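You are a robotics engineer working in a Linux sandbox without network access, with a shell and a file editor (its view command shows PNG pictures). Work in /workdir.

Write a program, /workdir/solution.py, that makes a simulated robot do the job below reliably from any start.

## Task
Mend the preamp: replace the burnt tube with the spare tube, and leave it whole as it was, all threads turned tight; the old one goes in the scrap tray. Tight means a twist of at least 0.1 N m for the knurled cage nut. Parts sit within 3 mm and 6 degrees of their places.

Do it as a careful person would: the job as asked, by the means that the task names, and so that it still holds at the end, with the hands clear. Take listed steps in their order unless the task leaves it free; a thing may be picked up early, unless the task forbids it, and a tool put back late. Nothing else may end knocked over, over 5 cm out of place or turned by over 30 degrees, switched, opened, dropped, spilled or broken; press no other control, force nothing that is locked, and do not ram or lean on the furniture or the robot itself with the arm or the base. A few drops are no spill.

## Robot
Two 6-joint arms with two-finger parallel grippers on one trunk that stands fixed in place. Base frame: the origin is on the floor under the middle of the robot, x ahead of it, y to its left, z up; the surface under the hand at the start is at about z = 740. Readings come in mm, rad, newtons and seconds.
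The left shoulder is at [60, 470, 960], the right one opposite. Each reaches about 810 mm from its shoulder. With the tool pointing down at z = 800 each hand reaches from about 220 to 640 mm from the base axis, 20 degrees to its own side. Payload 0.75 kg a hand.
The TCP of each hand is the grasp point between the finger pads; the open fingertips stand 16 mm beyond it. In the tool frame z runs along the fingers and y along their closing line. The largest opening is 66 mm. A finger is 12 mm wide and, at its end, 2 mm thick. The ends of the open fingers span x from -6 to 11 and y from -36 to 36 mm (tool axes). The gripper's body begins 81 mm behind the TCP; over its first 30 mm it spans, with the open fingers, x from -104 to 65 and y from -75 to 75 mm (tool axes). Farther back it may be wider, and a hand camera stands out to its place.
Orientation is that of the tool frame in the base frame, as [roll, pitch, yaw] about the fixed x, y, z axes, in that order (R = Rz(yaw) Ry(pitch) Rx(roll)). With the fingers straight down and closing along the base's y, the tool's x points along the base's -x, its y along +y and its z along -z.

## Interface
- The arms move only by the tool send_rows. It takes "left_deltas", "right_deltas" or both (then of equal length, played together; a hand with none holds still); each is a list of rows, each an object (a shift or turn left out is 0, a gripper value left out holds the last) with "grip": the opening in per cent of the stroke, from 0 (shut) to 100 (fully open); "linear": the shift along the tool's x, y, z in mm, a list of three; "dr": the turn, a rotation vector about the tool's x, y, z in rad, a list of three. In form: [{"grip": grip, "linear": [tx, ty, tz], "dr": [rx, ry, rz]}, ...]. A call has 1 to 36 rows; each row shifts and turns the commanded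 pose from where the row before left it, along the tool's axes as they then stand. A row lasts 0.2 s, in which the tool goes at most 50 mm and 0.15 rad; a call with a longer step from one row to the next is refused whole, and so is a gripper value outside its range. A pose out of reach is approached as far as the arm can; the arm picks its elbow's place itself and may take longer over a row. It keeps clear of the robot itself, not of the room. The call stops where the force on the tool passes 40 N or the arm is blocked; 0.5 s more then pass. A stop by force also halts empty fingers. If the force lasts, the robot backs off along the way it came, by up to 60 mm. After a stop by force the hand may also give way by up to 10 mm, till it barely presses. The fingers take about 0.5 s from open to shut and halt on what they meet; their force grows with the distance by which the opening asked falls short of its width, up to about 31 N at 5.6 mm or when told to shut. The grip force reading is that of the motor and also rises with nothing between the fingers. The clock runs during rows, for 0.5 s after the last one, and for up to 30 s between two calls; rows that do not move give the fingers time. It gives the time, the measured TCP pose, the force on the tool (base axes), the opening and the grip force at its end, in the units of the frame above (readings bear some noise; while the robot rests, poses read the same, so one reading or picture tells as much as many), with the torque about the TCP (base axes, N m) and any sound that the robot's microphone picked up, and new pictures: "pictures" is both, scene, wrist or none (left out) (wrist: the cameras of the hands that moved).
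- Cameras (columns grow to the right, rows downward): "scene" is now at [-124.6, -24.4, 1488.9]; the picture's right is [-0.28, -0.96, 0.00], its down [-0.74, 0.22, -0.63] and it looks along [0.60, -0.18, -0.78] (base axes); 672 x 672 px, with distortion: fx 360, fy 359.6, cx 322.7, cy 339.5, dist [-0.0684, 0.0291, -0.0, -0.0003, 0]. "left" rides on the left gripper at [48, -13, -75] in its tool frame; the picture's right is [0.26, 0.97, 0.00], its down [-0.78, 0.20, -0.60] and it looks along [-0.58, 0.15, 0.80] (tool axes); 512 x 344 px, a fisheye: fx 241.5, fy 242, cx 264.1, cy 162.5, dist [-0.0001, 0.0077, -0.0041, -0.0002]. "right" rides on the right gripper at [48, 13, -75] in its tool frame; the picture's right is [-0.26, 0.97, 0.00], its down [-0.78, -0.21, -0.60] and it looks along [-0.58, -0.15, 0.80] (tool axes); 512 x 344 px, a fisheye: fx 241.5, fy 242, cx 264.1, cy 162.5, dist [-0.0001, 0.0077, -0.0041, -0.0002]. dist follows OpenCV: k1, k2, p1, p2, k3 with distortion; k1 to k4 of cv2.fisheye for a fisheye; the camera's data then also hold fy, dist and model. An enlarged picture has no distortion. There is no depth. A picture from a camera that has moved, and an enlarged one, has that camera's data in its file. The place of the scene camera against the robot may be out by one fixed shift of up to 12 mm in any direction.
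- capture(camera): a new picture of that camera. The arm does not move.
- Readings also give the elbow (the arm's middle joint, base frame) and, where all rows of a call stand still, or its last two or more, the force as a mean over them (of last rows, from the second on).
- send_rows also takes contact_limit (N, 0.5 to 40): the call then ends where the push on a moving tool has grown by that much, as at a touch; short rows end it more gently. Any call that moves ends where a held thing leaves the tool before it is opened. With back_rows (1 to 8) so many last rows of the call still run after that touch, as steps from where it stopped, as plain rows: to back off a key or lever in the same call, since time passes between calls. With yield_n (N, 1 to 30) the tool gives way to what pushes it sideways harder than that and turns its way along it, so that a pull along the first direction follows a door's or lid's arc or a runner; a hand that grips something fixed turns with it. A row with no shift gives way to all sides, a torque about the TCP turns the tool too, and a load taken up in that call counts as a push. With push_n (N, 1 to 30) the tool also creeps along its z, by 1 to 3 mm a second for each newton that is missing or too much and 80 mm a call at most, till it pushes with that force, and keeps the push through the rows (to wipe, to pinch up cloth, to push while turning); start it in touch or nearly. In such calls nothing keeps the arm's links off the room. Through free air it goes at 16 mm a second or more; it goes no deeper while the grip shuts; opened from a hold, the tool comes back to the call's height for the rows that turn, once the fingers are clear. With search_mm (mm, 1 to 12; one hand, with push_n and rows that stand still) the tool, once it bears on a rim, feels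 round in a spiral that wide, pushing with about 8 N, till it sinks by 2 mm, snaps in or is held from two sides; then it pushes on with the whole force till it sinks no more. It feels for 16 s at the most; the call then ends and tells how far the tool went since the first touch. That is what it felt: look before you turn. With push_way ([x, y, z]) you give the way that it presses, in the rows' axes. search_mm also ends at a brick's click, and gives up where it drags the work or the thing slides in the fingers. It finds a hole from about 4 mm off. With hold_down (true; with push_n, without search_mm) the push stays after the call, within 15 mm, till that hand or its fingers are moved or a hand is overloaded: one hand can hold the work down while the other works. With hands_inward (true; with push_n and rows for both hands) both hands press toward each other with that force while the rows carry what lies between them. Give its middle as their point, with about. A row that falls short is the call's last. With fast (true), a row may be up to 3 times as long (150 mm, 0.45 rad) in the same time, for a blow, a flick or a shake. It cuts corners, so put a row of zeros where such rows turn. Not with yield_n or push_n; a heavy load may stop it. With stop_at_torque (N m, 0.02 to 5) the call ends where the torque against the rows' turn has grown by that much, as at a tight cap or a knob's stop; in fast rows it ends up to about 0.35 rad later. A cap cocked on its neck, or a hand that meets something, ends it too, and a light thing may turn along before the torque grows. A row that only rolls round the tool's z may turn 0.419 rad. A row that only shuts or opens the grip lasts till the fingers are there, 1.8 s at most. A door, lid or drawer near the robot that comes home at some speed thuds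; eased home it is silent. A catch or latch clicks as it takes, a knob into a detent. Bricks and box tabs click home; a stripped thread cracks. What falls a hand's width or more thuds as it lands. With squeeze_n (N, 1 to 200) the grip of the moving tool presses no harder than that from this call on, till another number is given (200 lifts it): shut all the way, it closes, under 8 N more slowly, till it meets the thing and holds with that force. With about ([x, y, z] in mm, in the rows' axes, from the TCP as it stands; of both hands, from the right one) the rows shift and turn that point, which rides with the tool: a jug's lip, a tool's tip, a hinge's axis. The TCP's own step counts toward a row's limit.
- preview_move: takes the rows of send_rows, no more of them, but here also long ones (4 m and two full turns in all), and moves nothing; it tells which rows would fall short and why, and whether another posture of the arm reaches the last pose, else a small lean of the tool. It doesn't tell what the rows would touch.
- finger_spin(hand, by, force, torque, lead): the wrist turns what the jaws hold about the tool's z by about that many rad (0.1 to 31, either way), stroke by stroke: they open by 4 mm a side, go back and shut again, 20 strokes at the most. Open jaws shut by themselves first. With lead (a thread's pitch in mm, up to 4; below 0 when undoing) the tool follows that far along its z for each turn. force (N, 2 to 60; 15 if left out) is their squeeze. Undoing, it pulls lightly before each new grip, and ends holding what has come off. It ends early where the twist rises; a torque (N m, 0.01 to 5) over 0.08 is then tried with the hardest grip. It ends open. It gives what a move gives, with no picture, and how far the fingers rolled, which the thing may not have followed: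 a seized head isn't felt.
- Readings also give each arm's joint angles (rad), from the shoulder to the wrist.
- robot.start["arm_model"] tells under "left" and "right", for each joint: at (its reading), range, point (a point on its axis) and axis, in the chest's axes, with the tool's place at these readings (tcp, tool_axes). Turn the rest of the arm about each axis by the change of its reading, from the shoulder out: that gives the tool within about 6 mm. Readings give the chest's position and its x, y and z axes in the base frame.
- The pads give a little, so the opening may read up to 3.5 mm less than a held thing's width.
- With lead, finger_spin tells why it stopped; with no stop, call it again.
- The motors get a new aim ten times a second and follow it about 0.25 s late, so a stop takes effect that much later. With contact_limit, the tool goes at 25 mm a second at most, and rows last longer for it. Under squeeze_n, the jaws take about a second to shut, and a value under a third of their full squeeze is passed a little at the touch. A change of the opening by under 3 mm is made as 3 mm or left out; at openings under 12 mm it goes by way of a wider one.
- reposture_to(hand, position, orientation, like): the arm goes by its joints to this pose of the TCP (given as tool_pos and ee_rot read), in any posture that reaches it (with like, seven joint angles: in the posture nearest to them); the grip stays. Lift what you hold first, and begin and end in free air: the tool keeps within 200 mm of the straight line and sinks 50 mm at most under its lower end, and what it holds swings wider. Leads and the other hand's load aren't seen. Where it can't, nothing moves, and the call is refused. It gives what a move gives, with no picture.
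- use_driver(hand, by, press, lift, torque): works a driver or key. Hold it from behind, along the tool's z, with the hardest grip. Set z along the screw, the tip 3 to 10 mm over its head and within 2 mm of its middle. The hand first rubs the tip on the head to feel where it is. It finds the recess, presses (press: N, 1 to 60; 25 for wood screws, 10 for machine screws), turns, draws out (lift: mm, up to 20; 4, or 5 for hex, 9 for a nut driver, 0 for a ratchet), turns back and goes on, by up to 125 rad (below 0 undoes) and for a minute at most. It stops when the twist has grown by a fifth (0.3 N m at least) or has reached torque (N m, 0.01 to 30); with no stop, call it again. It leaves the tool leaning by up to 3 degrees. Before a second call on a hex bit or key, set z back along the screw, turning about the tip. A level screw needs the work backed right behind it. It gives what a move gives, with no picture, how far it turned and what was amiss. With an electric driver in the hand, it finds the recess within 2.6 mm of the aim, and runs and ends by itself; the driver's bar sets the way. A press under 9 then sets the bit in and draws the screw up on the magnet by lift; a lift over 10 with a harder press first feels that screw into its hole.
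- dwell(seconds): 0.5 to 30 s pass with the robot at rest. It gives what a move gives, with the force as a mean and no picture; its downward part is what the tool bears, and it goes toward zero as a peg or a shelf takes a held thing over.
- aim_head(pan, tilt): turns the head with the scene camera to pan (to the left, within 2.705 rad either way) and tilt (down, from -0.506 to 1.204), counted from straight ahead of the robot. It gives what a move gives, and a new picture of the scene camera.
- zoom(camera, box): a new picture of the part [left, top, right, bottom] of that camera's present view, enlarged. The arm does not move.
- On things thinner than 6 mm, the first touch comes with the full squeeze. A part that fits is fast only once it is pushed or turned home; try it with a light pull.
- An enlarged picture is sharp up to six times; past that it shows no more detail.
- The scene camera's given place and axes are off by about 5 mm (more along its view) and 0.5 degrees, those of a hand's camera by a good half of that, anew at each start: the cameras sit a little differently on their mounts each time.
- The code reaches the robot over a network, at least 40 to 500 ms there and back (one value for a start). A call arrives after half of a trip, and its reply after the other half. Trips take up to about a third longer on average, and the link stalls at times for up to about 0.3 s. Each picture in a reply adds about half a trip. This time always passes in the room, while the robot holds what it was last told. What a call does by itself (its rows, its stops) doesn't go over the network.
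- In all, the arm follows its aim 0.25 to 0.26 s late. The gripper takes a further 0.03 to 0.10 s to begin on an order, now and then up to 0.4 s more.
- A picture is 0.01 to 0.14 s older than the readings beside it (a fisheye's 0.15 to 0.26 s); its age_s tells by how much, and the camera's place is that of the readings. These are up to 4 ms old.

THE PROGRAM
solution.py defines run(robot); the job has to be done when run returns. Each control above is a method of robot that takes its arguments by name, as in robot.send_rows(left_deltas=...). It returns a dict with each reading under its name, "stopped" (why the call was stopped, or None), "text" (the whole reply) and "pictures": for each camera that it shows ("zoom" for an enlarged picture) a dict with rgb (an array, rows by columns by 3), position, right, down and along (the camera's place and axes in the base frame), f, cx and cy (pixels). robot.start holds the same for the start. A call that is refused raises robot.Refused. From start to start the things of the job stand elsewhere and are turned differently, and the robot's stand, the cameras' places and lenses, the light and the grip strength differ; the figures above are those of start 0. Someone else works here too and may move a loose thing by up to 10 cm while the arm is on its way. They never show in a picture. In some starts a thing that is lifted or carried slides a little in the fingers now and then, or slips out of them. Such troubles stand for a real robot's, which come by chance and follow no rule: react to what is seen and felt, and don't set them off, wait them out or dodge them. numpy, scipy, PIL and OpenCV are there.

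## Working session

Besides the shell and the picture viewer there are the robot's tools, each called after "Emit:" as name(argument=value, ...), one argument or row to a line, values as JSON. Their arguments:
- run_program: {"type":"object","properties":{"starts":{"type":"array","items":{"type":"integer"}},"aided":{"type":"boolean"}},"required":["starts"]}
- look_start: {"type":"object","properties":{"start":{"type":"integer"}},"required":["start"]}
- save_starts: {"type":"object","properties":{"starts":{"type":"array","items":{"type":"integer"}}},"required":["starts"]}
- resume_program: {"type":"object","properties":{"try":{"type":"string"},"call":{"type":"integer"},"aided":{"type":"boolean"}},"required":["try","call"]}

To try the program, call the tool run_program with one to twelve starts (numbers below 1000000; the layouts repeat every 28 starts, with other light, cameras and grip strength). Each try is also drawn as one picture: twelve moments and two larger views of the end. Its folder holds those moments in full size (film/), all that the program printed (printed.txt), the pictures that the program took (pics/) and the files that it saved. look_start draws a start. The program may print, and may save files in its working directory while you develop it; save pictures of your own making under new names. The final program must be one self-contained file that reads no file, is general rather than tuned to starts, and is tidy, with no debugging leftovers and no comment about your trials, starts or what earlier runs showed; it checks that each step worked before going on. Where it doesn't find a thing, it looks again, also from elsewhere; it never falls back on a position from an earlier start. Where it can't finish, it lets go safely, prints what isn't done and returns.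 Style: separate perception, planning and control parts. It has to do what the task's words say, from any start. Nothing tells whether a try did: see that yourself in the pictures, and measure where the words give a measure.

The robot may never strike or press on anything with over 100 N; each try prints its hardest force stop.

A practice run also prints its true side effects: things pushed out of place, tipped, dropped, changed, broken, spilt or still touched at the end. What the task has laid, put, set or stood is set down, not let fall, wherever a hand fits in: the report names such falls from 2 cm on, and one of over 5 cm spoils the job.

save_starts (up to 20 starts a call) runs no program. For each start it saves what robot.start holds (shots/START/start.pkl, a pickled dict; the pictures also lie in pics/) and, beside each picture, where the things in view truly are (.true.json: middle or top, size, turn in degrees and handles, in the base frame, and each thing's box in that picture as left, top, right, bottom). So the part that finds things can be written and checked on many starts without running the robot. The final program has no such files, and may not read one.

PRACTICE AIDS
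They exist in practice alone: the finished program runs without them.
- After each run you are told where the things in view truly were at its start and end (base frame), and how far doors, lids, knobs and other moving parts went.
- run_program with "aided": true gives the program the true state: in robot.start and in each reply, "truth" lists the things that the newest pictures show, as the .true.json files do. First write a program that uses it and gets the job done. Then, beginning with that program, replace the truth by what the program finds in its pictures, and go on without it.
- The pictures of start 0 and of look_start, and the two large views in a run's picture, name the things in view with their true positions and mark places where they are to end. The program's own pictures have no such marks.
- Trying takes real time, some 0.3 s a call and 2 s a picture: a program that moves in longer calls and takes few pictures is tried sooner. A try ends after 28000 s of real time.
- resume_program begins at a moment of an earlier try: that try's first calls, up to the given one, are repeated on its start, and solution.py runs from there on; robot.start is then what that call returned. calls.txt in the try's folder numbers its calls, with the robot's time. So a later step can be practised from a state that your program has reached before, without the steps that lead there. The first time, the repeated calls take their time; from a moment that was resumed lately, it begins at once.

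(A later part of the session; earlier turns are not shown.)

```bash
cd /workdir; sed -n 245,345p src/ba_vision.py; cat src/bc_find.py src/bd_fallen.py
```

```text
            reach = solid.hit(local_eye, local_rays)
            nearer = reach < depth
            depth[nearer], colour[nearer] = reach[nearer], solid.colour
    return depth, colour


def visible_edges(view, bodies, others):
    """Points, directions, expected colour steps (zero: any step) and weights of the bodies' visible edges."""
    found = []
    for solids, frame in bodies:
        eye = carry(inv(frame), view.eye)
        spacing = float(np.clip(6 * norm(eye) / view.focal[0], 1.5, 4.0))
        for solid in solids:
            if solid.weight:
                points, ways, outward = solid.edges(eye, spacing)
                found.append(np.c_[carry(frame, points), ways @ frame[:3, :3].T, outward @ frame[:3, :3].T,
                                   np.tile([solid.fillet, solid.weight], (len(points), 1))])
    found = np.vstack(found)
    found = found[view.shows(view.project(found[:, :3]))]
    points, ways, outward, fillet, weight = found[:, :3], found[:, 3:6], found[:, 6:9], found[:, 9], found[:, 10]
    distance = np.linalg.norm(points - view.eye, axis=1)
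    aside = (np.maximum(1.3 * distance / view.focal[0], 0.3) + 0.5 * fillet)[:, None]
    scene = list(bodies) + list(others)
    inner_depth, inner = cast(view.eye, unit(points - outward * aside - view.eye), scene)
    outer_depth, outer = cast(view.eye, unit(points + outward * aside - view.eye), scene)
    slack = 2 + 5 * aside[:, 0]
    keep = (np.abs(inner_depth - distance) < slack + 4) & (outer_depth > distance - slack)
    shiny = (inner[:, 0] < 0) & (outer[:, 0] >= 0)
    steps = np.where(shiny[:, None] | (outer[:, :1] < 0), 0, np.nan_to_num(outer - inner))
    keep &= shiny | (np.linalg.norm(steps, axis=1) > 0.12)
    keep &= np.abs((unit(points - view.eye) * ways).sum(1)) < 0.96
    return points[keep], outward[keep], ways[keep], steps[keep], weight[keep]


class Fit:
    """The motion about a pivot that brings a model onto the picture, and how well it lies there."""

    def __init__(self, twist, pivot, covariance, count, support):
        self.twist, self.motion, self.covariance = twist, twist_pose(twist, pivot), covariance
        self.count, self.support, self.merit = count, support, support * count ** 0.3

    def holds(self, support=0.5, count=12):
        return self.support >= support and self.count >= count


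def agreement(change, steps):
    """How much of each change of colour goes the way of the expected step."""
    size = np.linalg.norm(change, axis=-1) + 1e-6
    along = np.where(steps.any(-1), np.maximum((change * unit(steps)).sum(-1), 0), 0.9 * size)
    return along * (along / size) ** 2


def edge_responses(view, points, outward, ways, steps, reach):
    """For each edge point, how well the picture shows its colour step at offsets across the edge."""
    pixels = view.project(points)
    along = unit(view.project(points + 0.1 * ways) - pixels)
    across = along[:, ::-1] * [1, -1]
    across *= np.sign(((view.project(points + 0.1 * outward) - pixels) * across).sum(1, keepdims=True))
    offsets = np.arange(-reach - 1, reach + 1.25, 0.5)
    lines = pixels[:, None] + offsets[None, :, None] * across[:, None]
    profile = sum(view.sample(lines + side * along[:, None]) for side in (-1, 0, 1)) / 3
    change = profile[:, 4:] - profile[:, :-4]
    response = agreement(change, steps[:, None])
    return pixels, across, offsets[2:-2], response


def edge_peaks(offsets, response, count=3):
    """The strongest local maxima of each response: their offsets and strengths (0 to 1)."""
    before, here, after = response[:, :-2], response[:, 1:-1], response[:, 2:]
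    height = np.where((here >= before) & (here > after), here, 0)
    place = offsets[1:-1] + 0.25 * (before - after) / np.minimum(before - 2 * here + after, -1e-9)
    best = np.argsort(-height, axis=1)[:, :count]
    height, place = np.take_along_axis(height, best, 1), np.take_along_axis(place, best, 1)
    strength = height ** 2 / (height ** 2 + 0.04 ** 2) * height / (height[:, :1] + 1e-9) ** 0.5 / (height + 1e-9) ** 0.5
    return np.where(height > 0, place, 0), strength


def fit_edges(view, bodies, others, pivot, spread, reaches=(8, 5, 3), start=None):
    """Moves the bodies together till their edges lie on those of the picture.

    spread is the prior: standard deviations (or a covariance) of shift and turn about pivot.
    """
    spread = np.asarray(spread, float)
    covariance = spread if spread.ndim == 2 else np.diag(spread ** 2)
    prior = np.linalg.inv(covariance)
    twist = np.zeros(6) if start is None else np.r_[carry(start, pivot) - pivot, rotvec(start[:3, :3])]
    for reach in reaches:
        moved = [(solids, twist_pose(twist, pivot) @ frame) for solids, frame in bodies]
        points, outward, ways, steps, weight = visible_edges(view, moved, others)
        if len(points) < 6:
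            return Fit(np.zeros(6), pivot, covariance, len(points), 0.0)
        pixels, across, offsets, response = edge_responses(view, points, outward, ways, steps, reach)
        place, strength = edge_peaks(offsets, response)
        slope = np.stack([((view.project(points + 0.01 * axis) - pixels) * across).sum(1) * 100
                          for axis in np.eye(3)], 1)
        jacobian = np.c_[slope, np.cross(points - pivot - twist[:3], slope)]
        worth = 0.5 / (1 + len(points) / 120)
        step = np.zeros(6)
        for width in np.geomspace(0.6 * reach, max(0.7, 0.2 * reach), 8):
            miss = place - (jacobian @ step)[:, None]
            belief = strength * np.exp(-0.5 * (miss / width) ** 2)


# ======================================================================
# Perception: finding things by their colours
# ======================================================================

BENCH = (120.0, 860.0), (-480.0, 820.0)


def level_grid(area, level, cell):
    xs, ys = (np.arange(low, high + cell, cell) for low, high in area)
    return np.stack(np.meshgrid(xs, ys, [level], indexing="ij"), -1)[:, :, 0]


class Shades:
    """How much each pixel looks like each kind of surface (0 to 1), judged against the table's colour."""

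    def __init__(self, view, covers=(), table=None):
        self.view = view
        self.pixels = np.stack(np.meshgrid(np.arange(0, view.width, 4), np.arange(0, view.height, 4)), -1) + 1.5
        self.rays = view.rays(self.pixels.reshape(-1, 2))
        ground = view.on_level(self.pixels, TABLE)
        bench = self.cover(covers) & (self.rays[:, 2].reshape(ground.shape[:2]) < -0.2)
        for axis, (low, high) in enumerate(BENCH):
            bench &= (ground[..., axis] > low) & (ground[..., axis] < high)
        colours = 255 * view.tones ** 2 + 2
        self.table = self._table_colour(view.sample(self.pixels, colours)[bench]) if table is None else table
        red, light, blue = (colours / self.table).transpose(2, 0, 1)
        green, blue = light / red, blue / light
        cool = green * blue
        self.maps = {
            "dark": ramp(light, 0.55, 0.36) * ramp(cool, 0.85, 1.1),
            "dim": ramp(light, 0.72, 0.5),
            "red": ramp(green, 0.8, 0.66),
            "gold": ramp(blue / green, 0.88, 0.72) * ramp(green, 0.6, 0.7) * ramp(light, 0.15, 0.3),
            "teal": ramp(green, 1.1, 1.35),
            "pale": ramp(cool, 1.1, 1.3) * ramp(light, 0.4, 0.7),
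            "paper": ramp(cool, 1.12, 1.3) * ramp(green, 1.0, 1.1),
            "brown": ramp(green, 0.98, 0.9) * ramp(green, 0.7, 0.8) * ramp(light, 0.95, 0.8),
            "wood": (ramp(light, 0.3, 0.45) * ramp(green, 0.76, 0.84) * ramp(green, 1.28, 1.2)
                     * ramp(blue, 0.72, 0.82) * ramp(blue, 1.4, 1.28))}

    def cover(self, bodies):
        """Leaves out of account what these bodies hide."""
        seen = np.isinf(cast(self.view.eye, self.rays, bodies)[0]).reshape(self.pixels.shape[:2])
        seen &= self.view.shows(self.pixels, 1)
        self.seen = cv2.resize(seen.astype(np.float32), (self.view.width, self.view.height))
        return seen

    def share_seen(self, marks, spot):
        pixels = self.view.project(carry(spot, np.vstack([points for _, points in marks])))[None]
        return float((self.view.sample(pixels, self.seen) * self.view.shows(pixels, 1)).mean())

    @staticmethod
    def _table_colour(colours):
        red, green, blue = colours.T
        woody = colours[(green > 0.62 * red) & (green < 0.93 * red) & (blue > 0.35 * red) & (blue < 0.74 * red) & (red > 60)]
        if len(woody) < 30:
            woody = colours if len(colours) else (255 * WOOD[None] ** 2).astype(np.float32)
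        return np.median(woody[woody[:, 0] >= np.median(woody[:, 0])], axis=0)

    def at(self, shade, points, unseen=0.5):
        """The shade where the points show; a shade's name may begin with 'not'."""
        pixels = self.view.project(points)
        value = self.view.sample(pixels, self.maps[shade.removeprefix("not ")])
        seen = self.view.sample(pixels, self.seen) * self.view.shows(pixels, 1)
        return seen * (1 - value if shade.startswith("not ") else value) + (1 - seen) * unseen

    def score(self, marks, spot):
        """How well the marks fit at one spot (0 to 1)."""
        shares = [self.at(shade, carry(spot, points)[None], 0.6).mean() for shade, points in marks]
        return float(np.prod(shares)) ** (1 / len(marks))

    def matches(self, marks, area, yaws, level=TABLE, cell=3.0, count=3):
        """The spots in the area where the marks fit best, each with its score (0 to 1)."""
        pad = int(max(np.linalg.norm(points[:, :2], axis=1).max() for _, points in marks) / cell) + 2
        wide = [(low - pad * cell, high + pad * cell) for low, high in area]
        plans = [self.at(shade, level_grid(wide, level + points[0, 2], cell), 0.4).astype(np.float32)
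                 for shade, points in marks]
        scores = np.ones((len(yaws), plans[0].shape[0] - 2 * pad, plans[0].shape[1] - 2 * pad), np.float32)
        for score, yaw in zip(scores, yaws):
            for plan, (_, points) in zip(plans, marks):
                kernel = np.zeros((2 * pad + 1, 2 * pad + 1), np.float32)
                cells = np.round(points @ rot(Z * yaw).T / cell).astype(int) + pad
                np.add.at(kernel, (cells[:, 0], cells[:, 1]), 1 / len(points))
                score *= np.maximum(cv2.matchTemplate(plan, kernel, cv2.TM_CCORR), 0)
        found, near = [], int(30 / cell)
        for _ in range(count):
            turn, row, column = np.unravel_index(scores.argmax(), scores.shape)
            spot = flat((area[0][0] + row * cell, area[1][0] + column * cell, level), yaws[turn])
            found.append((float(scores.max()) ** (1 / len(marks)), spot))
            alike = np.abs(wrap(np.array(yaws) - yaws[turn])) < np.pi / 2
            scores[alike, max(row - near, 0):row + near, max(column - near, 0):column + near] = 0
        return found


def square(spot, half):
    return [(middle - half, middle + half) for middle in spot[:2, 3]]


def yaws_of(thing, step=9 * DEG):
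    return np.arange(0, thing.period + 1e-6 - step / 2, step) if thing.period else [0.0]


def lay_by_picture(thing, spots, shades, others):
    """Lays a thing near that one of the spots where the picture bears it out best; tells how well edges and marks do."""
    found = []
    for spot in [*spots, *(spots[0] @ reversal for reversal in thing.reversals)]:
        thing.lay(spot)
        start = search_level(shades.view, [thing.body], others, thing.middle, 15, 0.27 if thing.period else 0)
        fit = fit_edges(shades.view, [thing.body], others, thing.middle, (8, 8, 2, 0.02, 0.02, 0.15), (6, 4, 3), start=start)
        spot = fit.motion @ thing.spot
        found.append((fit.support * fit.holds(0), shades.score(thing.marks, spot), spot))
    support, score, spot = max(found, key=lambda each: each[0] * each[1] ** 2)
    thing.lay(spot)
    return support, score


class FreeTable:
    """How far each point of the table is from its rim and from anything that is not bare wood."""

    CELL = 4.0

    def __init__(self):
        self.grid = level_grid(BENCH, TABLE, self.CELL)
        self.top, self.bare, self.room = np.zeros((3, *self.grid.shape[:2]), np.float32)

    def cells(self, points):
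        cells = np.round((points[..., :2] - [BENCH[0][0], BENCH[1][0]]) / self.CELL).astype(np.int32)
        return np.clip(cells, 0, np.array(self.room.shape, np.int32) - 1)

    def span(self, cells):
        return cv2.fillConvexPoly(np.zeros(self.room.shape, np.uint8), cv2.convexHull(cells[:, ::-1].astype(np.int32)), 1)

    def find_top(self, shades, footing):
        """The table's top spans the largest even patch of wood, the points that things stand on, and the patches between."""
        light = cv2.GaussianBlur(np.log(shades.view.sample(shades.view.project(self.grid)) + 0.05), (0, 0), 1)
        step = np.linalg.norm(np.gradient(light, axis=(0, 1)), axis=(0, 3))
        even = ((shades.at("wood", self.grid, unseen=0) > 0.5) & (step < 0.03)).astype(np.uint8)
        count, labels = cv2.connectedComponents(cv2.erode(even, np.ones((3, 3))), connectivity=4)
        if count < 2:
            raise Setback("the table does not show")
        largest = 1 + np.bincount(labels.ravel())[1:].argmax()
        sure = np.vstack([np.argwhere(labels == largest), self.cells(footing)])
        within = np.flatnonzero(np.bincount(labels[(self.span(sure) > 0) & (labels > 0)]) > 20)
        self.top = self.span(np.vstack([sure, np.argwhere(np.isin(labels, within))]))

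    def update(self, shades, footing):
        if not self.top.any():
            self.find_top(shades, footing)
        self.bare = shades.at("wood", self.grid, unseen=self.bare) * self.top
        bare = cv2.morphologyEx((self.bare > 0.5).astype(np.uint8), cv2.MORPH_CLOSE, np.ones((2, 2), np.uint8))
        bare[[0, -1], :], bare[:, [0, -1]] = 0, 0
        self.room = cv2.distanceTransform(bare, cv2.DIST_L2, 5) * self.CELL

    def distance(self, points):
        cells = self.cells(points)
        return self.room[cells[..., 0], cells[..., 1]]


def mottle(view, tube):
    """How uneven a tube's dome looks: a sound one mirrors the room, a burnt one is an even milky white."""
    sight = unit(carry(tube.frame, 63 * Z) - view.eye)
    side = unit(np.cross(sight, X))
    disc = patch((-8, 8), (-8, 8), 0, 0.8)
    disc = disc[np.linalg.norm(disc, axis=1) < 8]
    points = carry(tube.frame, 66 * Z) + disc[:, :1] * side + disc[:, 1:2] * np.cross(sight, side)
    light = view.sample(view.project(points)[None]).mean(-1) ** 2
    return float(np.subtract(*np.percentile(light, [80, 20])) / (np.median(light) + 0.02))


# ======================================================================
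# Perception: a part that has fallen and may lie in any way
# ======================================================================

FALL_RANGE, VOXEL = 170.0, 4.0


class Sighting(Shades):
    """A picture with the bodies that are known to stand in it; covers spoil all that is in line with them."""

    def __init__(self, view, covers, bodies):
        super().__init__(view, covers)
        self.others = [*covers, *bodies]
        depth = np.minimum(cast(view.eye, self.rays, bodies)[0], 5000).reshape(self.pixels.shape[:2])
        self.depth = cv2.resize(depth.astype(np.float32), (view.width, view.height), interpolation=cv2.INTER_NEAREST)

    def in_front(self, shade, points):
        """The shade where the points show, and one half where they are hidden."""
        depth = self.view.sample(self.view.project(points), self.depth)
        return np.where(np.linalg.norm(points - self.view.eye, axis=-1) < depth, self.at(shade, points), 0.5)


def colour_guesses(part, sightings, point, count=3):
    """Poses of a nut or the bar round a point, where all pictures show its colour."""
    lines = [np.arange(low, high, VOXEL) for low, high in (*square(pose(point), FALL_RANGE), (TABLE + 3, TABLE + 175))]
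    grid = np.stack(np.meshgrid(*lines, indexing="ij"), -1)
    columns = grid.reshape(-1, len(lines[2]), 3)
    scores = np.prod([sighting.in_front(part.shade, columns) for sighting in sightings], axis=0).reshape(grid.shape[:3])
    half, random = part.extent.high[1] - 3, np.random.default_rng(0)
    first, second = random.choice(grid.reshape(-1, 3)[np.argsort(-scores, axis=None)[:1500]], (2, 40000))
    axes = unit(second - first + random.normal(0, 1, first.shape))
    middles = first + axes * random.uniform(-half, half, (len(first), 1))
    cores = middles[:, None] + np.linspace(-half, half, 15)[:, None] * axes[:, None]
    merits = map_coordinates(scores, np.moveaxis((cores - grid[0, 0, 0]) / VOXEL, -1, 0), order=1).mean(1)
    frames = []
    for _ in range(count):
        middle, axis = middles[merits.argmax()], axes[merits.argmax()]
        if isinstance(part, Nut):
            tilts = (0.6, np.pi / 2) if middle[2] > TABLE + 25 else (np.pi / 2,)
            turns = [rot(Z * yaw) @ rot(Y * tilt) for yaw in angles(8) for tilt in tilts] + [np.eye(3)]
        else:
            level = unit(np.cross(axis, Z))
            turns = [np.c_[level, axis, np.cross(level, axis)] @ rot(Y * tilt) for tilt in np.linspace(-1, 1, 5) * np.pi / 2]
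        frames += [pose(middle, turn) @ pose(-part.centre) for turn in turns]
        merits[np.linalg.norm(middles - middle, axis=1) < 14] = 0
    return frames


def seat_guesses(part, seat):
    """Poses in which the cage or a tube may have come to rest on its seat or over it."""
    if isinstance(part, Cage):
        return [twist_pose(np.r_[Z * lift, seat[:3, :3] @ (pitch, roll, 0)], carry(seat, CAGE_TOP * Z)) @ seat
                for lift in (0, 10, 22) for pitch in (-0.08, 0, 0.08) for roll in (-0.12, 0, 0.12)]
    leaning = [rot(Z * yaw) @ rot(Y * tilt) for yaw in angles(10) for tilt in (0.25, 0.5)]
    return [seat @ pose(4 * Z, turn) for turn in (np.eye(3), *leaning)]


def fit_loose(part, frame, sightings, spread):
    """The pose near frame that suits the pictures, taken in turn, and how it lies on each."""
    doubt, fits = np.diag(np.square(spread)), []
    for sighting in sightings:
        doubt = doubt + np.diag([1.0, 1, 1, 0, 0, 0])
        fits.append(fit_edges(sighting.view, [(part.solids, frame)], sighting.others, carry(frame, part.centre), doubt, (10, 6, 4, 3)))
        if fits[-1].holds(0.3):
            frame, doubt = fits[-1].motion @ frame, fits[-1].covariance
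    return frame, fits


def pose_of_fallen(part, guesses, sightings):
    """The pose that the pictures bear out best, or None where fewer than two of them do."""
    spread = np.r_[3, 3, 3, np.full(3, part.play)]
    for keep in (4, 1):
        found = sorted((fit_loose(part, frame, sightings, spread) for frame in guesses),
                       key=lambda each: -sum(fit.merit * fit.support for fit in each[1]))[:keep]
        guesses = [frame for frame, _ in found]
    frame, fits = found[0]
    return frame if sum(fit.holds(0.55, 20) for fit in fits) >= 2 else None


def at_rest(part, frame):
    """A nut's or the bar's pose, trued to lie flat or on its side, and on a surface, where it nearly does."""
    if not part.topples:
        return frame
    axis = frame[:3, 2]
    hinge = frame[:3, 1] if isinstance(part, Bar) else unit(np.cross(Z, axis))
    slant = wrap(np.arctan2(np.cross(Z, axis) @ hinge, axis[2]), np.pi / 2)
    if abs(slant) < 14 * DEG or isinstance(part, Nut) and frame[2, 3] < TABLE + 25:
        frame = frame @ part.turned(-slant * hinge @ frame[:3, :3])
    levels = TABLE + np.array([0, DECK, NUT_FOOT if isinstance(part, Nut) else 0])
    gap = min(levels - carry(frame, part.surface)[:, 2].min(), key=abs)
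    return shifted(frame, Z * gap * (abs(gap) < 8))


def right_way_up(part, frame):
    """Of the poses in which a nut or the bar looks alike, one with its top up (on edge: its x axis), turned as it last was."""
    if not part.topples:
        return frame
    up = 0 if isinstance(part, Bar) and abs(frame[2, 0]) > 0.7 else 2
    return max((frame @ part.turned(np.pi * axis) for axis in (0 * Z, X, Y, Z)),
               key=lambda each: 2 * np.sign(each[2, up]) + each[:3, 1] @ part.last[:3, 1])
```

```bash
cd /workdir; cat src/e_bench.py src/g_job.py
```

```text
# ======================================================================
# Perception: what is known of the bench, and the looks that keep it true
# ======================================================================

LIKELY = 0.82


class Bench:
    def __init__(self, link, hands):
        self.link, self.hands = link, hands
        self.preamp = Preamp("preamp")
        self.tubes = [Tube("tube", pose((0, y, TUBE_FOOT)), self.preamp) for y in SOCKET_YS]
        self.bar = Bar("clamp bar", pose(Z * BAR_FOOT), self.preamp)
        self.cage = Cage("cage", pose(Z * CAGE_FOOT), self.preamp)
        self.nuts = [Nut(name, pose((0, y, NUT_FOOT)), self.preamp)
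                     for name, y in (("right nut", -POST_Y), ("left nut", POST_Y))]
        self.spare, self.tray, self.stand = Tube("spare tube"), Tray("scrap tray"), Stand("tube stand")
        self.leaflet, self.trunk = Leaflet("leaflet"), Trunk("trunk", np.eye(4))
        self.movable = [self.tray, self.stand, self.cage, self.bar, *self.nuts, *self.tubes, self.spare]
        self.scene_fix, self.wide, self.free = np.eye(4), None, FreeTable()

    def things(self, *without):
        """All things whose place is known."""
        return [thing for thing in (self.preamp, self.leaflet, self.trunk, *self.movable)
                if thing.known and thing not in without]

    def obstacles(self, *without):
        return [thing for thing in self.things(*without) if thing.bearer not in self.hands]

    def bodies(self, *without):
        return [thing.body for thing in self.things(*without)]

    def assembly(self):
        return [self.preamp, *(thing for thing in self.movable if thing.bearer is self.preamp and not thing.askew)]

    def arms(self):
        return [body for hand in self.hands for body in hand.outline()]

    def covers(self, *without):
        """What may hide a thing on the table from the scene camera."""
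        tall = [thing for thing in self.things(*without) if thing.corners[:, 2].max() > TABLE + 45]
        return [(thing.bulk, thing.frame) for thing in tall] + self.arms()

    def scene_view(self, points=None):
        box = None if points is None else self.wide.box_round(points, 10, 112)
        if box is None:
            view = self.wide = View(self.link.call("capture", camera="scene")["pictures"]["scene"])
        else:
            view = View(self.link.call("zoom", camera="scene", box=box)["pictures"]["zoom"])
        view.frame = self.scene_fix @ view.frame
        return view

    def find_preamp(self):
        """Finds the preamp with the scene camera; its known size also tells that camera's height and tilt."""
        preamp, before, closed = self.preamp, self.preamp.place, self.cage.bearer is self.preamp
        arms = self.arms()
        shades = Shades(self.scene_view(), arms)
        for score, spot in shades.matches(preamp.closed_marks if closed else preamp.marks, BENCH, angles(60), cell=4):
            if score < 0.7:
                break
            preamp.lay(spot)
            view, parts = self.scene_view(preamp.corners), self.assembly()
            bodies, others = [part.body for part in parts], arms + [part.body for part in self.movable if part.askew]
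            start = search_picture(view, bodies, others, preamp.middle, 30, (-0.03, 0, 0.03), stride=3)
            fit = fit_edges(view, bodies, others, preamp.middle, (15, 15, 8, 0.009, 0.009, 0.06), (16, 10, 6, 4, 3), start=start)
            if fit.holds(0.33, 100):
                seen = fit.motion @ preamp.frame
                preamp.lay(seen)
                self.scene_fix = preamp.frame @ inv(seen) @ self.scene_fix
                return True
        preamp.place = before
        return False

    def find_leaflet(self):
        shades = Shades(self.scene_view(), self.covers(self.leaflet))
        behind = square(self.preamp.frame @ pose(X * 230), 170)
        yaws = yaw_of(self.preamp.frame) + np.arange(-36, 37, 4) * DEG
        self.leaflet.lay(shades.matches(self.leaflet.marks, behind, yaws, cell=4, count=1)[0][1])

    def survey(self):
        """Checks with the scene camera that what lies on the table is still there, and looks for what is not."""
        shades = Shades(self.scene_view(), self.covers())
        for thing in self.movable:
            if thing.bearer is not None or thing.fallen:
                continue
            shades.cover(self.covers(thing))
            if thing.place is not None:
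                yaws = yaw_of(thing.spot) + np.array([-6, 0, 6]) * DEG
                if (shades.share_seen(thing.marks, thing.spot) < 0.85
                        or shades.matches(thing.marks, square(thing.spot, 9), yaws, count=1)[0][0] > LIKELY):
                    continue
            self.search(thing, shades, BENCH, self.scene_view)
        shades.cover(self.covers())
        self.free.update(shades, np.vstack([thing.corners for thing in self.obstacles(self.trunk, self.leaflet)]))

    def over_seat(self, part):
        """Tells whether a lost part was last known over its seat."""
        return norm((part.last - self.preamp.frame @ part.seat)[:2, 3]) < 60

    def sighting(self, view, part, covers):
        things = self.things(part)
        alike = [(other.bulk, other.frame) for other in things if part.topples and other.shade == part.shade]
        return Sighting(view, [*covers, *alike], [other.body for other in things])

    def hints(self, part):
        """Points of the table where the scene camera shows something of a part's colour."""
        shades = Shades(self.scene_view(), [(other.bulk, other.frame) for other in self.things(part)] + self.arms())
        return [spot[:3, 3] for score, spot in shades.matches(part.marks, BENCH, yaws_of(part), count=2) if score > 0.72]

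    def find_fallen(self, part, sightings, point):
        """Works out from several pictures how a fallen part lies round a point; tells whether they show it."""
        seat = self.preamp.frame @ part.seat
        guesses = colour_guesses(part, sightings, point) if part.topples else seat_guesses(part, seat)
        frame = pose_of_fallen(part, guesses, sightings)
        if frame is None:
            return False
        frame = right_way_up(part, frame)
        part.bearer, part.fallen, part.doubt = self.preamp, False, 3.0
        part.put(at_rest(part, frame))
        level = part.frame[2, 2] > np.cos(4 * DEG)
        if isinstance(part, Nut) and level and norm((part.place - part.seat)[:3, 3]) < 5:
            part.place = shifted(part.seat, Z * THREAD)
        elif level and part.frame[2, 3] < TABLE + 2:
            part.lay(part.frame)
        else:
            part.askew, part.on_edge = True, isinstance(part, Bar) and part.frame[2, 0] > 0.7
        return True

    def locate_askew(self, hand, part):
        """Measures with the hand's camera how a part lies askew; tells whether it may still be there."""
        self.bearings(hand)
        sighting = self.sighting(hand.close_view(part.corners, 2.5), part, [hand.fingers(2.5)])
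        spread = np.r_[2, 2, 1, np.full(3, part.play / 3)]
        frame, (fit,) = fit_loose(part, part.frame, [sighting], spread)
        if not fit.holds(0.55):
            start = search_picture(sighting.view, [part.body], sighting.others, part.middle, 20)
            farther, (other,) = fit_loose(part, start @ part.frame, [sighting], spread)
            if other.holds(0.55, 16):
                frame, fit = farther, other
        part.put(at_rest(part, frame))
        return fit.holds(0.35) or fit.count < 16

    def find_in_tray(self, hand, tube):
        """Tells whether the hand's camera shows a tube lying within the tray's walls."""
        shades, floor = Shades(hand.view(), [hand.fingers(3)]), TABLE + TRAY_FLOOR
        (score, spot), = shades.matches(tube.marks[:3], square(self.tray.spot, 75), yaws_of(tube), floor, count=1)
        if score < 0.75 or (np.abs((inv(self.tray.frame) @ spot)[:2, 3]) > (56, 38)).any():
            return False
        tube.lay(spot, floor)
        tube.hand_to(self.tray)
        return True

    def scan(self, hand, thing, point):
        """Looks for a thing round a point of the table with a hand's camera."""
        covers = [(other.bulk, other.frame) for other in self.things(thing) if other.middle[2] > TABLE + 40]
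        return self.search(thing, Shades(hand.view(), [*covers, hand.fingers(3)]), square(pose(point), 220), hand.close_view)

    def search(self, thing, shades, area, close_view):
        """Lays the thing where the picture shows its marks and a close view best bears out its edges."""
        before, others = thing.place, self.things(thing)
        last, best = thing.last if before is None else before, (0.0, None)
        tall = [(other.bulk, other.frame) for other in others if other.middle[2] > TABLE + 40]

        def taken(spot):
            return any(type(other) is type(thing) and norm(other.middle[:2] - spot[:2, 3]) < 18 for other in others)

        for score, spot in shades.matches(thing.marks, area, yaws_of(thing), count=4):
            if score < LIKELY - 0.1 or taken(spot) or best[0] > 0.45:
                continue
            thing.lay(spot)
            view = close_view(thing.corners)
            close = Shades(view, tall, shades.table)
            spot = close.matches(thing.marks, square(spot, 14), yaws_of(thing, 6 * DEG), cell=2, count=1)[0][1]
            support, score = lay_by_picture(thing, [spot], close, [other.body for other in others])
            borne_out = support > np.interp(score, (0.55, 0.62, 0.78), (1, 0.65, 0.4))
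            if borne_out and support * score > best[0] and not taken(thing.spot):
                best = support * score, thing.spot
        if best[1] is None:
            thing.place = before
            return False
        reversed_ = thing.period == np.pi and last is not None and last[:3, 0] @ best[1][:3, 0] < 0
        thing.lay(best[1] @ flat(0 * Z, np.pi * reversed_))
        thing.doubt = 5.0
        return True

    def bearings(self, hand, view=None):
        """Lets the hand find itself against the preamp; tells whether it did."""
        parts = self.assembly()
        pivot = carry(self.preamp.frame, Z * 90)
        others = self.bodies(*parts)
        motion = hand.register(view or hand.view(), [part.body for part in parts], others, pivot, (self.preamp.doubt, 10))
        if motion is not None:
            self.preamp.lay(motion @ self.preamp.frame)
            self.preamp.doubt = 0.2
        return motion is not None

    def locate(self, hand, thing):
        """Measures with the hand's camera where a thing on the table lies; tells whether it is there."""
        view, before, others = hand.close_view(thing.corners), thing.place, self.bodies(thing)
        shades = Shades(view, [hand.fingers(3)])
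        if thing.doubt > 2:
            yaws = yaw_of(thing.spot) + (np.arange(-16, 17, 4) * DEG if thing.period else np.zeros(1))
            marked = shades.matches(thing.marks, square(thing.spot, 24), yaws, cell=2, count=1)
            lay_by_picture(thing, (thing.spot, marked[0][1]), shades, [*others, hand.fingers(2.5)])
            thing.doubt = 8.0
        support = np.interp(shades.score(thing.marks, thing.spot), (0.5, 0.75), (0.6 if thing.doubt > 2 else 0.45, 0.25))
        motion = hand.register(view, [thing.body], others, thing.middle, [thing.doubt], 16, 0, support)
        if motion is None:
            thing.place = before
            return False
        thing.lay(motion @ thing.spot)
        thing.doubt = 1.0
        return True

    def measure_hold(self, hand):
        """Measures how the held thing sits in the fingers, also after a long slide; tells whether the picture showed it."""
        thing, axes = hand.held, np.kron(np.eye(2), hand.frame[:3, :3])
        view = hand.view() if isinstance(thing, (Bar, Cage)) else hand.close_view(thing.corners)
        others, pivot = [*self.bodies(thing), hand.fingers(1.5)], carry(hand.frame, PAD)

        def fitted(slide, x=0.0, z=0.0, pitch=0.0):
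            spread = np.array([slide, 0.4, slide, 0.02, 0.03 * slide, 0.015])
            start = twist_pose(axes @ (x, 0, z, 0, pitch, 0), pivot)
            return fit_edges(view, [thing.body], others, pivot, axes @ np.diag(spread ** 2) @ axes.T, (14, 10, 6, 4, 3), start=start)

        fit = fitted(thing.doubt)
        if not fit.holds(0.62, 16):
            starts = itertools.product((-7, 0, 7), (0, 6), (-0.2, 0, 0.2))
            slid = max((fitted(7, *start) for start in starts), key=lambda fit: fit.merit)
            fit = slid if slid.merit > 1.25 * fit.merit and slid.holds(0.55, 16) else fit
        if fit.holds(0.45, 16):
            thing.put(fit.motion @ thing.frame)
            thing.doubt = 0.7
        return fit.holds(0.45, 16)

    def measure_seat(self, hand, part):
        """How far (mm, rad) a part that has been let go is from its place on the preamp; None where it does not show."""
        view, rest = hand.view(), [thing for thing in self.assembly() if thing is not part]
        others = [*self.bodies(*self.assembly()), hand.fingers(2.5)]
        pivot = carry(self.preamp.frame, Z * 90)
        motion = hand.register(view, [thing.body for thing in rest], [*others, (part.bulk, part.frame)], pivot, [self.preamp.doubt])
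        if motion is not None:
            self.preamp.lay(motion @ self.preamp.frame)
        others += [thing.body for thing in rest]
        fit = fit_edges(view, [part.body], others, part.middle, (1.5, 1.5, 4, 0.03, 0.03, 0.02), (14, 10, 6, 4, 3))
        return fit.twist if fit.holds(0.45, 16) else None

    def burnt_tube(self):
        """The tube whose dome has gone milky, or None where the picture leaves a doubt."""
        view = self.scene_view(np.vstack([tube.corners for tube in self.tubes]))
        mottles = [mottle(view, tube) for tube in self.tubes]
        least, second = np.sort(mottles)[:2]
        return self.tubes[int(np.argmin(mottles))] if least < 0.6 * second else None


# ======================================================================
# Control: the job, step by step
# ======================================================================

TRIES_PER_STEP = 6


class Job(Worker):
    """Picks each step from where the parts are, so that it can go on after any setback."""

    def __init__(self, robot):
        super().__init__(robot)
        self.uncalibrated, self.burnt = list(self.hands), None

    def steps_left(self):
        """What remains to be done, in its order: each step's name, its method and that method's arguments."""
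        bench, steps = self.bench, []
        if self.uncalibrated:
            steps.append(("find the things on the bench", self.orient))
        steps += [(f"find where the {part.name} fell", self.find, part) for part in bench.movable if part.fallen]
        in_the_way = [part for part in (*bench.nuts, bench.cage, bench.bar)
                      if part.askew or not bench.spare.seated and (part.bearer is not None or not part.known)]
        in_the_way.sort(key=lambda part: part.askew and part.middle[2] < TABLE + 85)
        steps += [(f"take the {part.name} off", self.remove, part) for part in in_the_way]
        if self.burnt is None or self.burnt.bearer is not bench.tray:
            steps.append(("lay the burnt tube in the scrap tray", self.scrap))
        for part in (bench.spare, bench.bar, bench.cage):
            if steps or not part.seated:
                steps.append((f"fit the {part.name}", self.fit, part))
        opened = bool(steps)
        return steps + [(f"screw the {nut.name} tight", self.fasten, nut)
                        for nut in bench.nuts[::-1] if opened or not nut.seated]

    def orient(self):
        bench = self.bench
        self.find_preamp()
        bench.find_leaflet()
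        bench.survey()
        bench.preamp.doubt = 0.2
        while self.uncalibrated:
            self.calibrate(self.uncalibrated[0])
            self.uncalibrated.pop(0)
        for thing in (bench.spare, bench.tray):
            if thing.place is None:
                self.find(thing)

    def remove(self, part):
        if not part.known:
            return self.find(part)
        if isinstance(part, Nut) and part.bearer is self.bench.preamp and not part.askew:
            self.unscrew(part)
        self.bench.survey()
        places = self.parking(part)
        self.set_down(self.fetch(part, places, self.hands), places)

    def scrap(self):
        bench = self.bench
        if self.burnt is None:
            self.withdraw()
            self.burnt = bench.burnt_tube()
            if self.burnt is None:
                raise Setback("the burnt tube cannot be told from the others")
            self.burnt.see_as_burnt()
            bench.spare.seat = self.burnt.seat
        self.find(bench.tray)
        if self.burnt.place is None:
            self.find(self.burnt)
        places = tray_places(bench.tray)
        self.set_down(self.fetch(self.burnt, places, self.hands), places, bench.tray)
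        if not self.look_in_tray(self.burnt):
            self.burnt.lose(fallen=True)
            raise Setback("the burnt tube does not show in the tray")

    def fit(self, part):
        self.find(part)
        places = likenesses(part, self.bench.preamp.frame @ part.seat, part.rise, fitting=True)
        self.seat(self.fetch(part, places, self.hands), places)

    def fasten(self, nut):
        if nut.bearer is self.bench.preamp and nut.place[2, 3] > NUT_FOOT + THREAD - 0.2:
            self.unscrew(nut)
        if nut.wrong_way_up:
            self.find(nut)
            self.turn_over(nut)
        if nut.bearer is not self.bench.preamp:
            self.find(nut)
            places = self.parking(nut)
            self.screw_on(self.fetch(nut, Options(places.frames, places.costs, fitting=True), [self.hand_for(nut)]))
        self.tighten(nut)

    def recover(self):
        """After a setback: lets go of what is not being carried, clears the view and looks at the preamp afresh."""
        bench = self.bench
        for hand in self.hands:
            if not hand.held and hand.squeeze > 5:
                hand.relax(grip_row(hand.opening + 11), {})
        if bench.cage.fallen and bench.over_seat(bench.cage):
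            bench.cage.bearer, bench.cage.place, bench.cage.askew = bench.preamp, shifted(bench.cage.seat, 8 * Z), True
        self.find_preamp()
        bench.preamp.doubt = 3.0

    def work(self):
        failures, shaken = [], False
        while self.steps_left():
            name, step, *arguments = self.steps_left()[0]
            if failures.count(name) == TRIES_PER_STEP:
                return
            try:
                if shaken:
                    self.recover()
                shaken = False
                step(*arguments)
            except Setback as setback:
                print(f"Setback while trying to {name}: {setback}.")
                failures.append(name)
                shaken = True

    def leave(self):
        """Sets down whatever is still held and takes the hands away."""
        for hand in self.hands:
            try:
                if hand.held:
                    self.set_down(hand, self.parking(hand.held))
                elif hand.squeeze > 5:
                    hand.relax(grip_row(hand.opening + 11), {})
                if not self.at_home(hand):
                    self.go(hand, self.home_of(hand))
            except Setback as setback:
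                print(f"The {hand.side} hand is not clear: {setback}.")


def run(robot):
    job = Job(robot)
    job.work()
    job.leave()
    left = [name for name, *_ in job.steps_left()]
    print("Not done: " + "; ".join(left) + "." if left else "The preamp is mended.")
```

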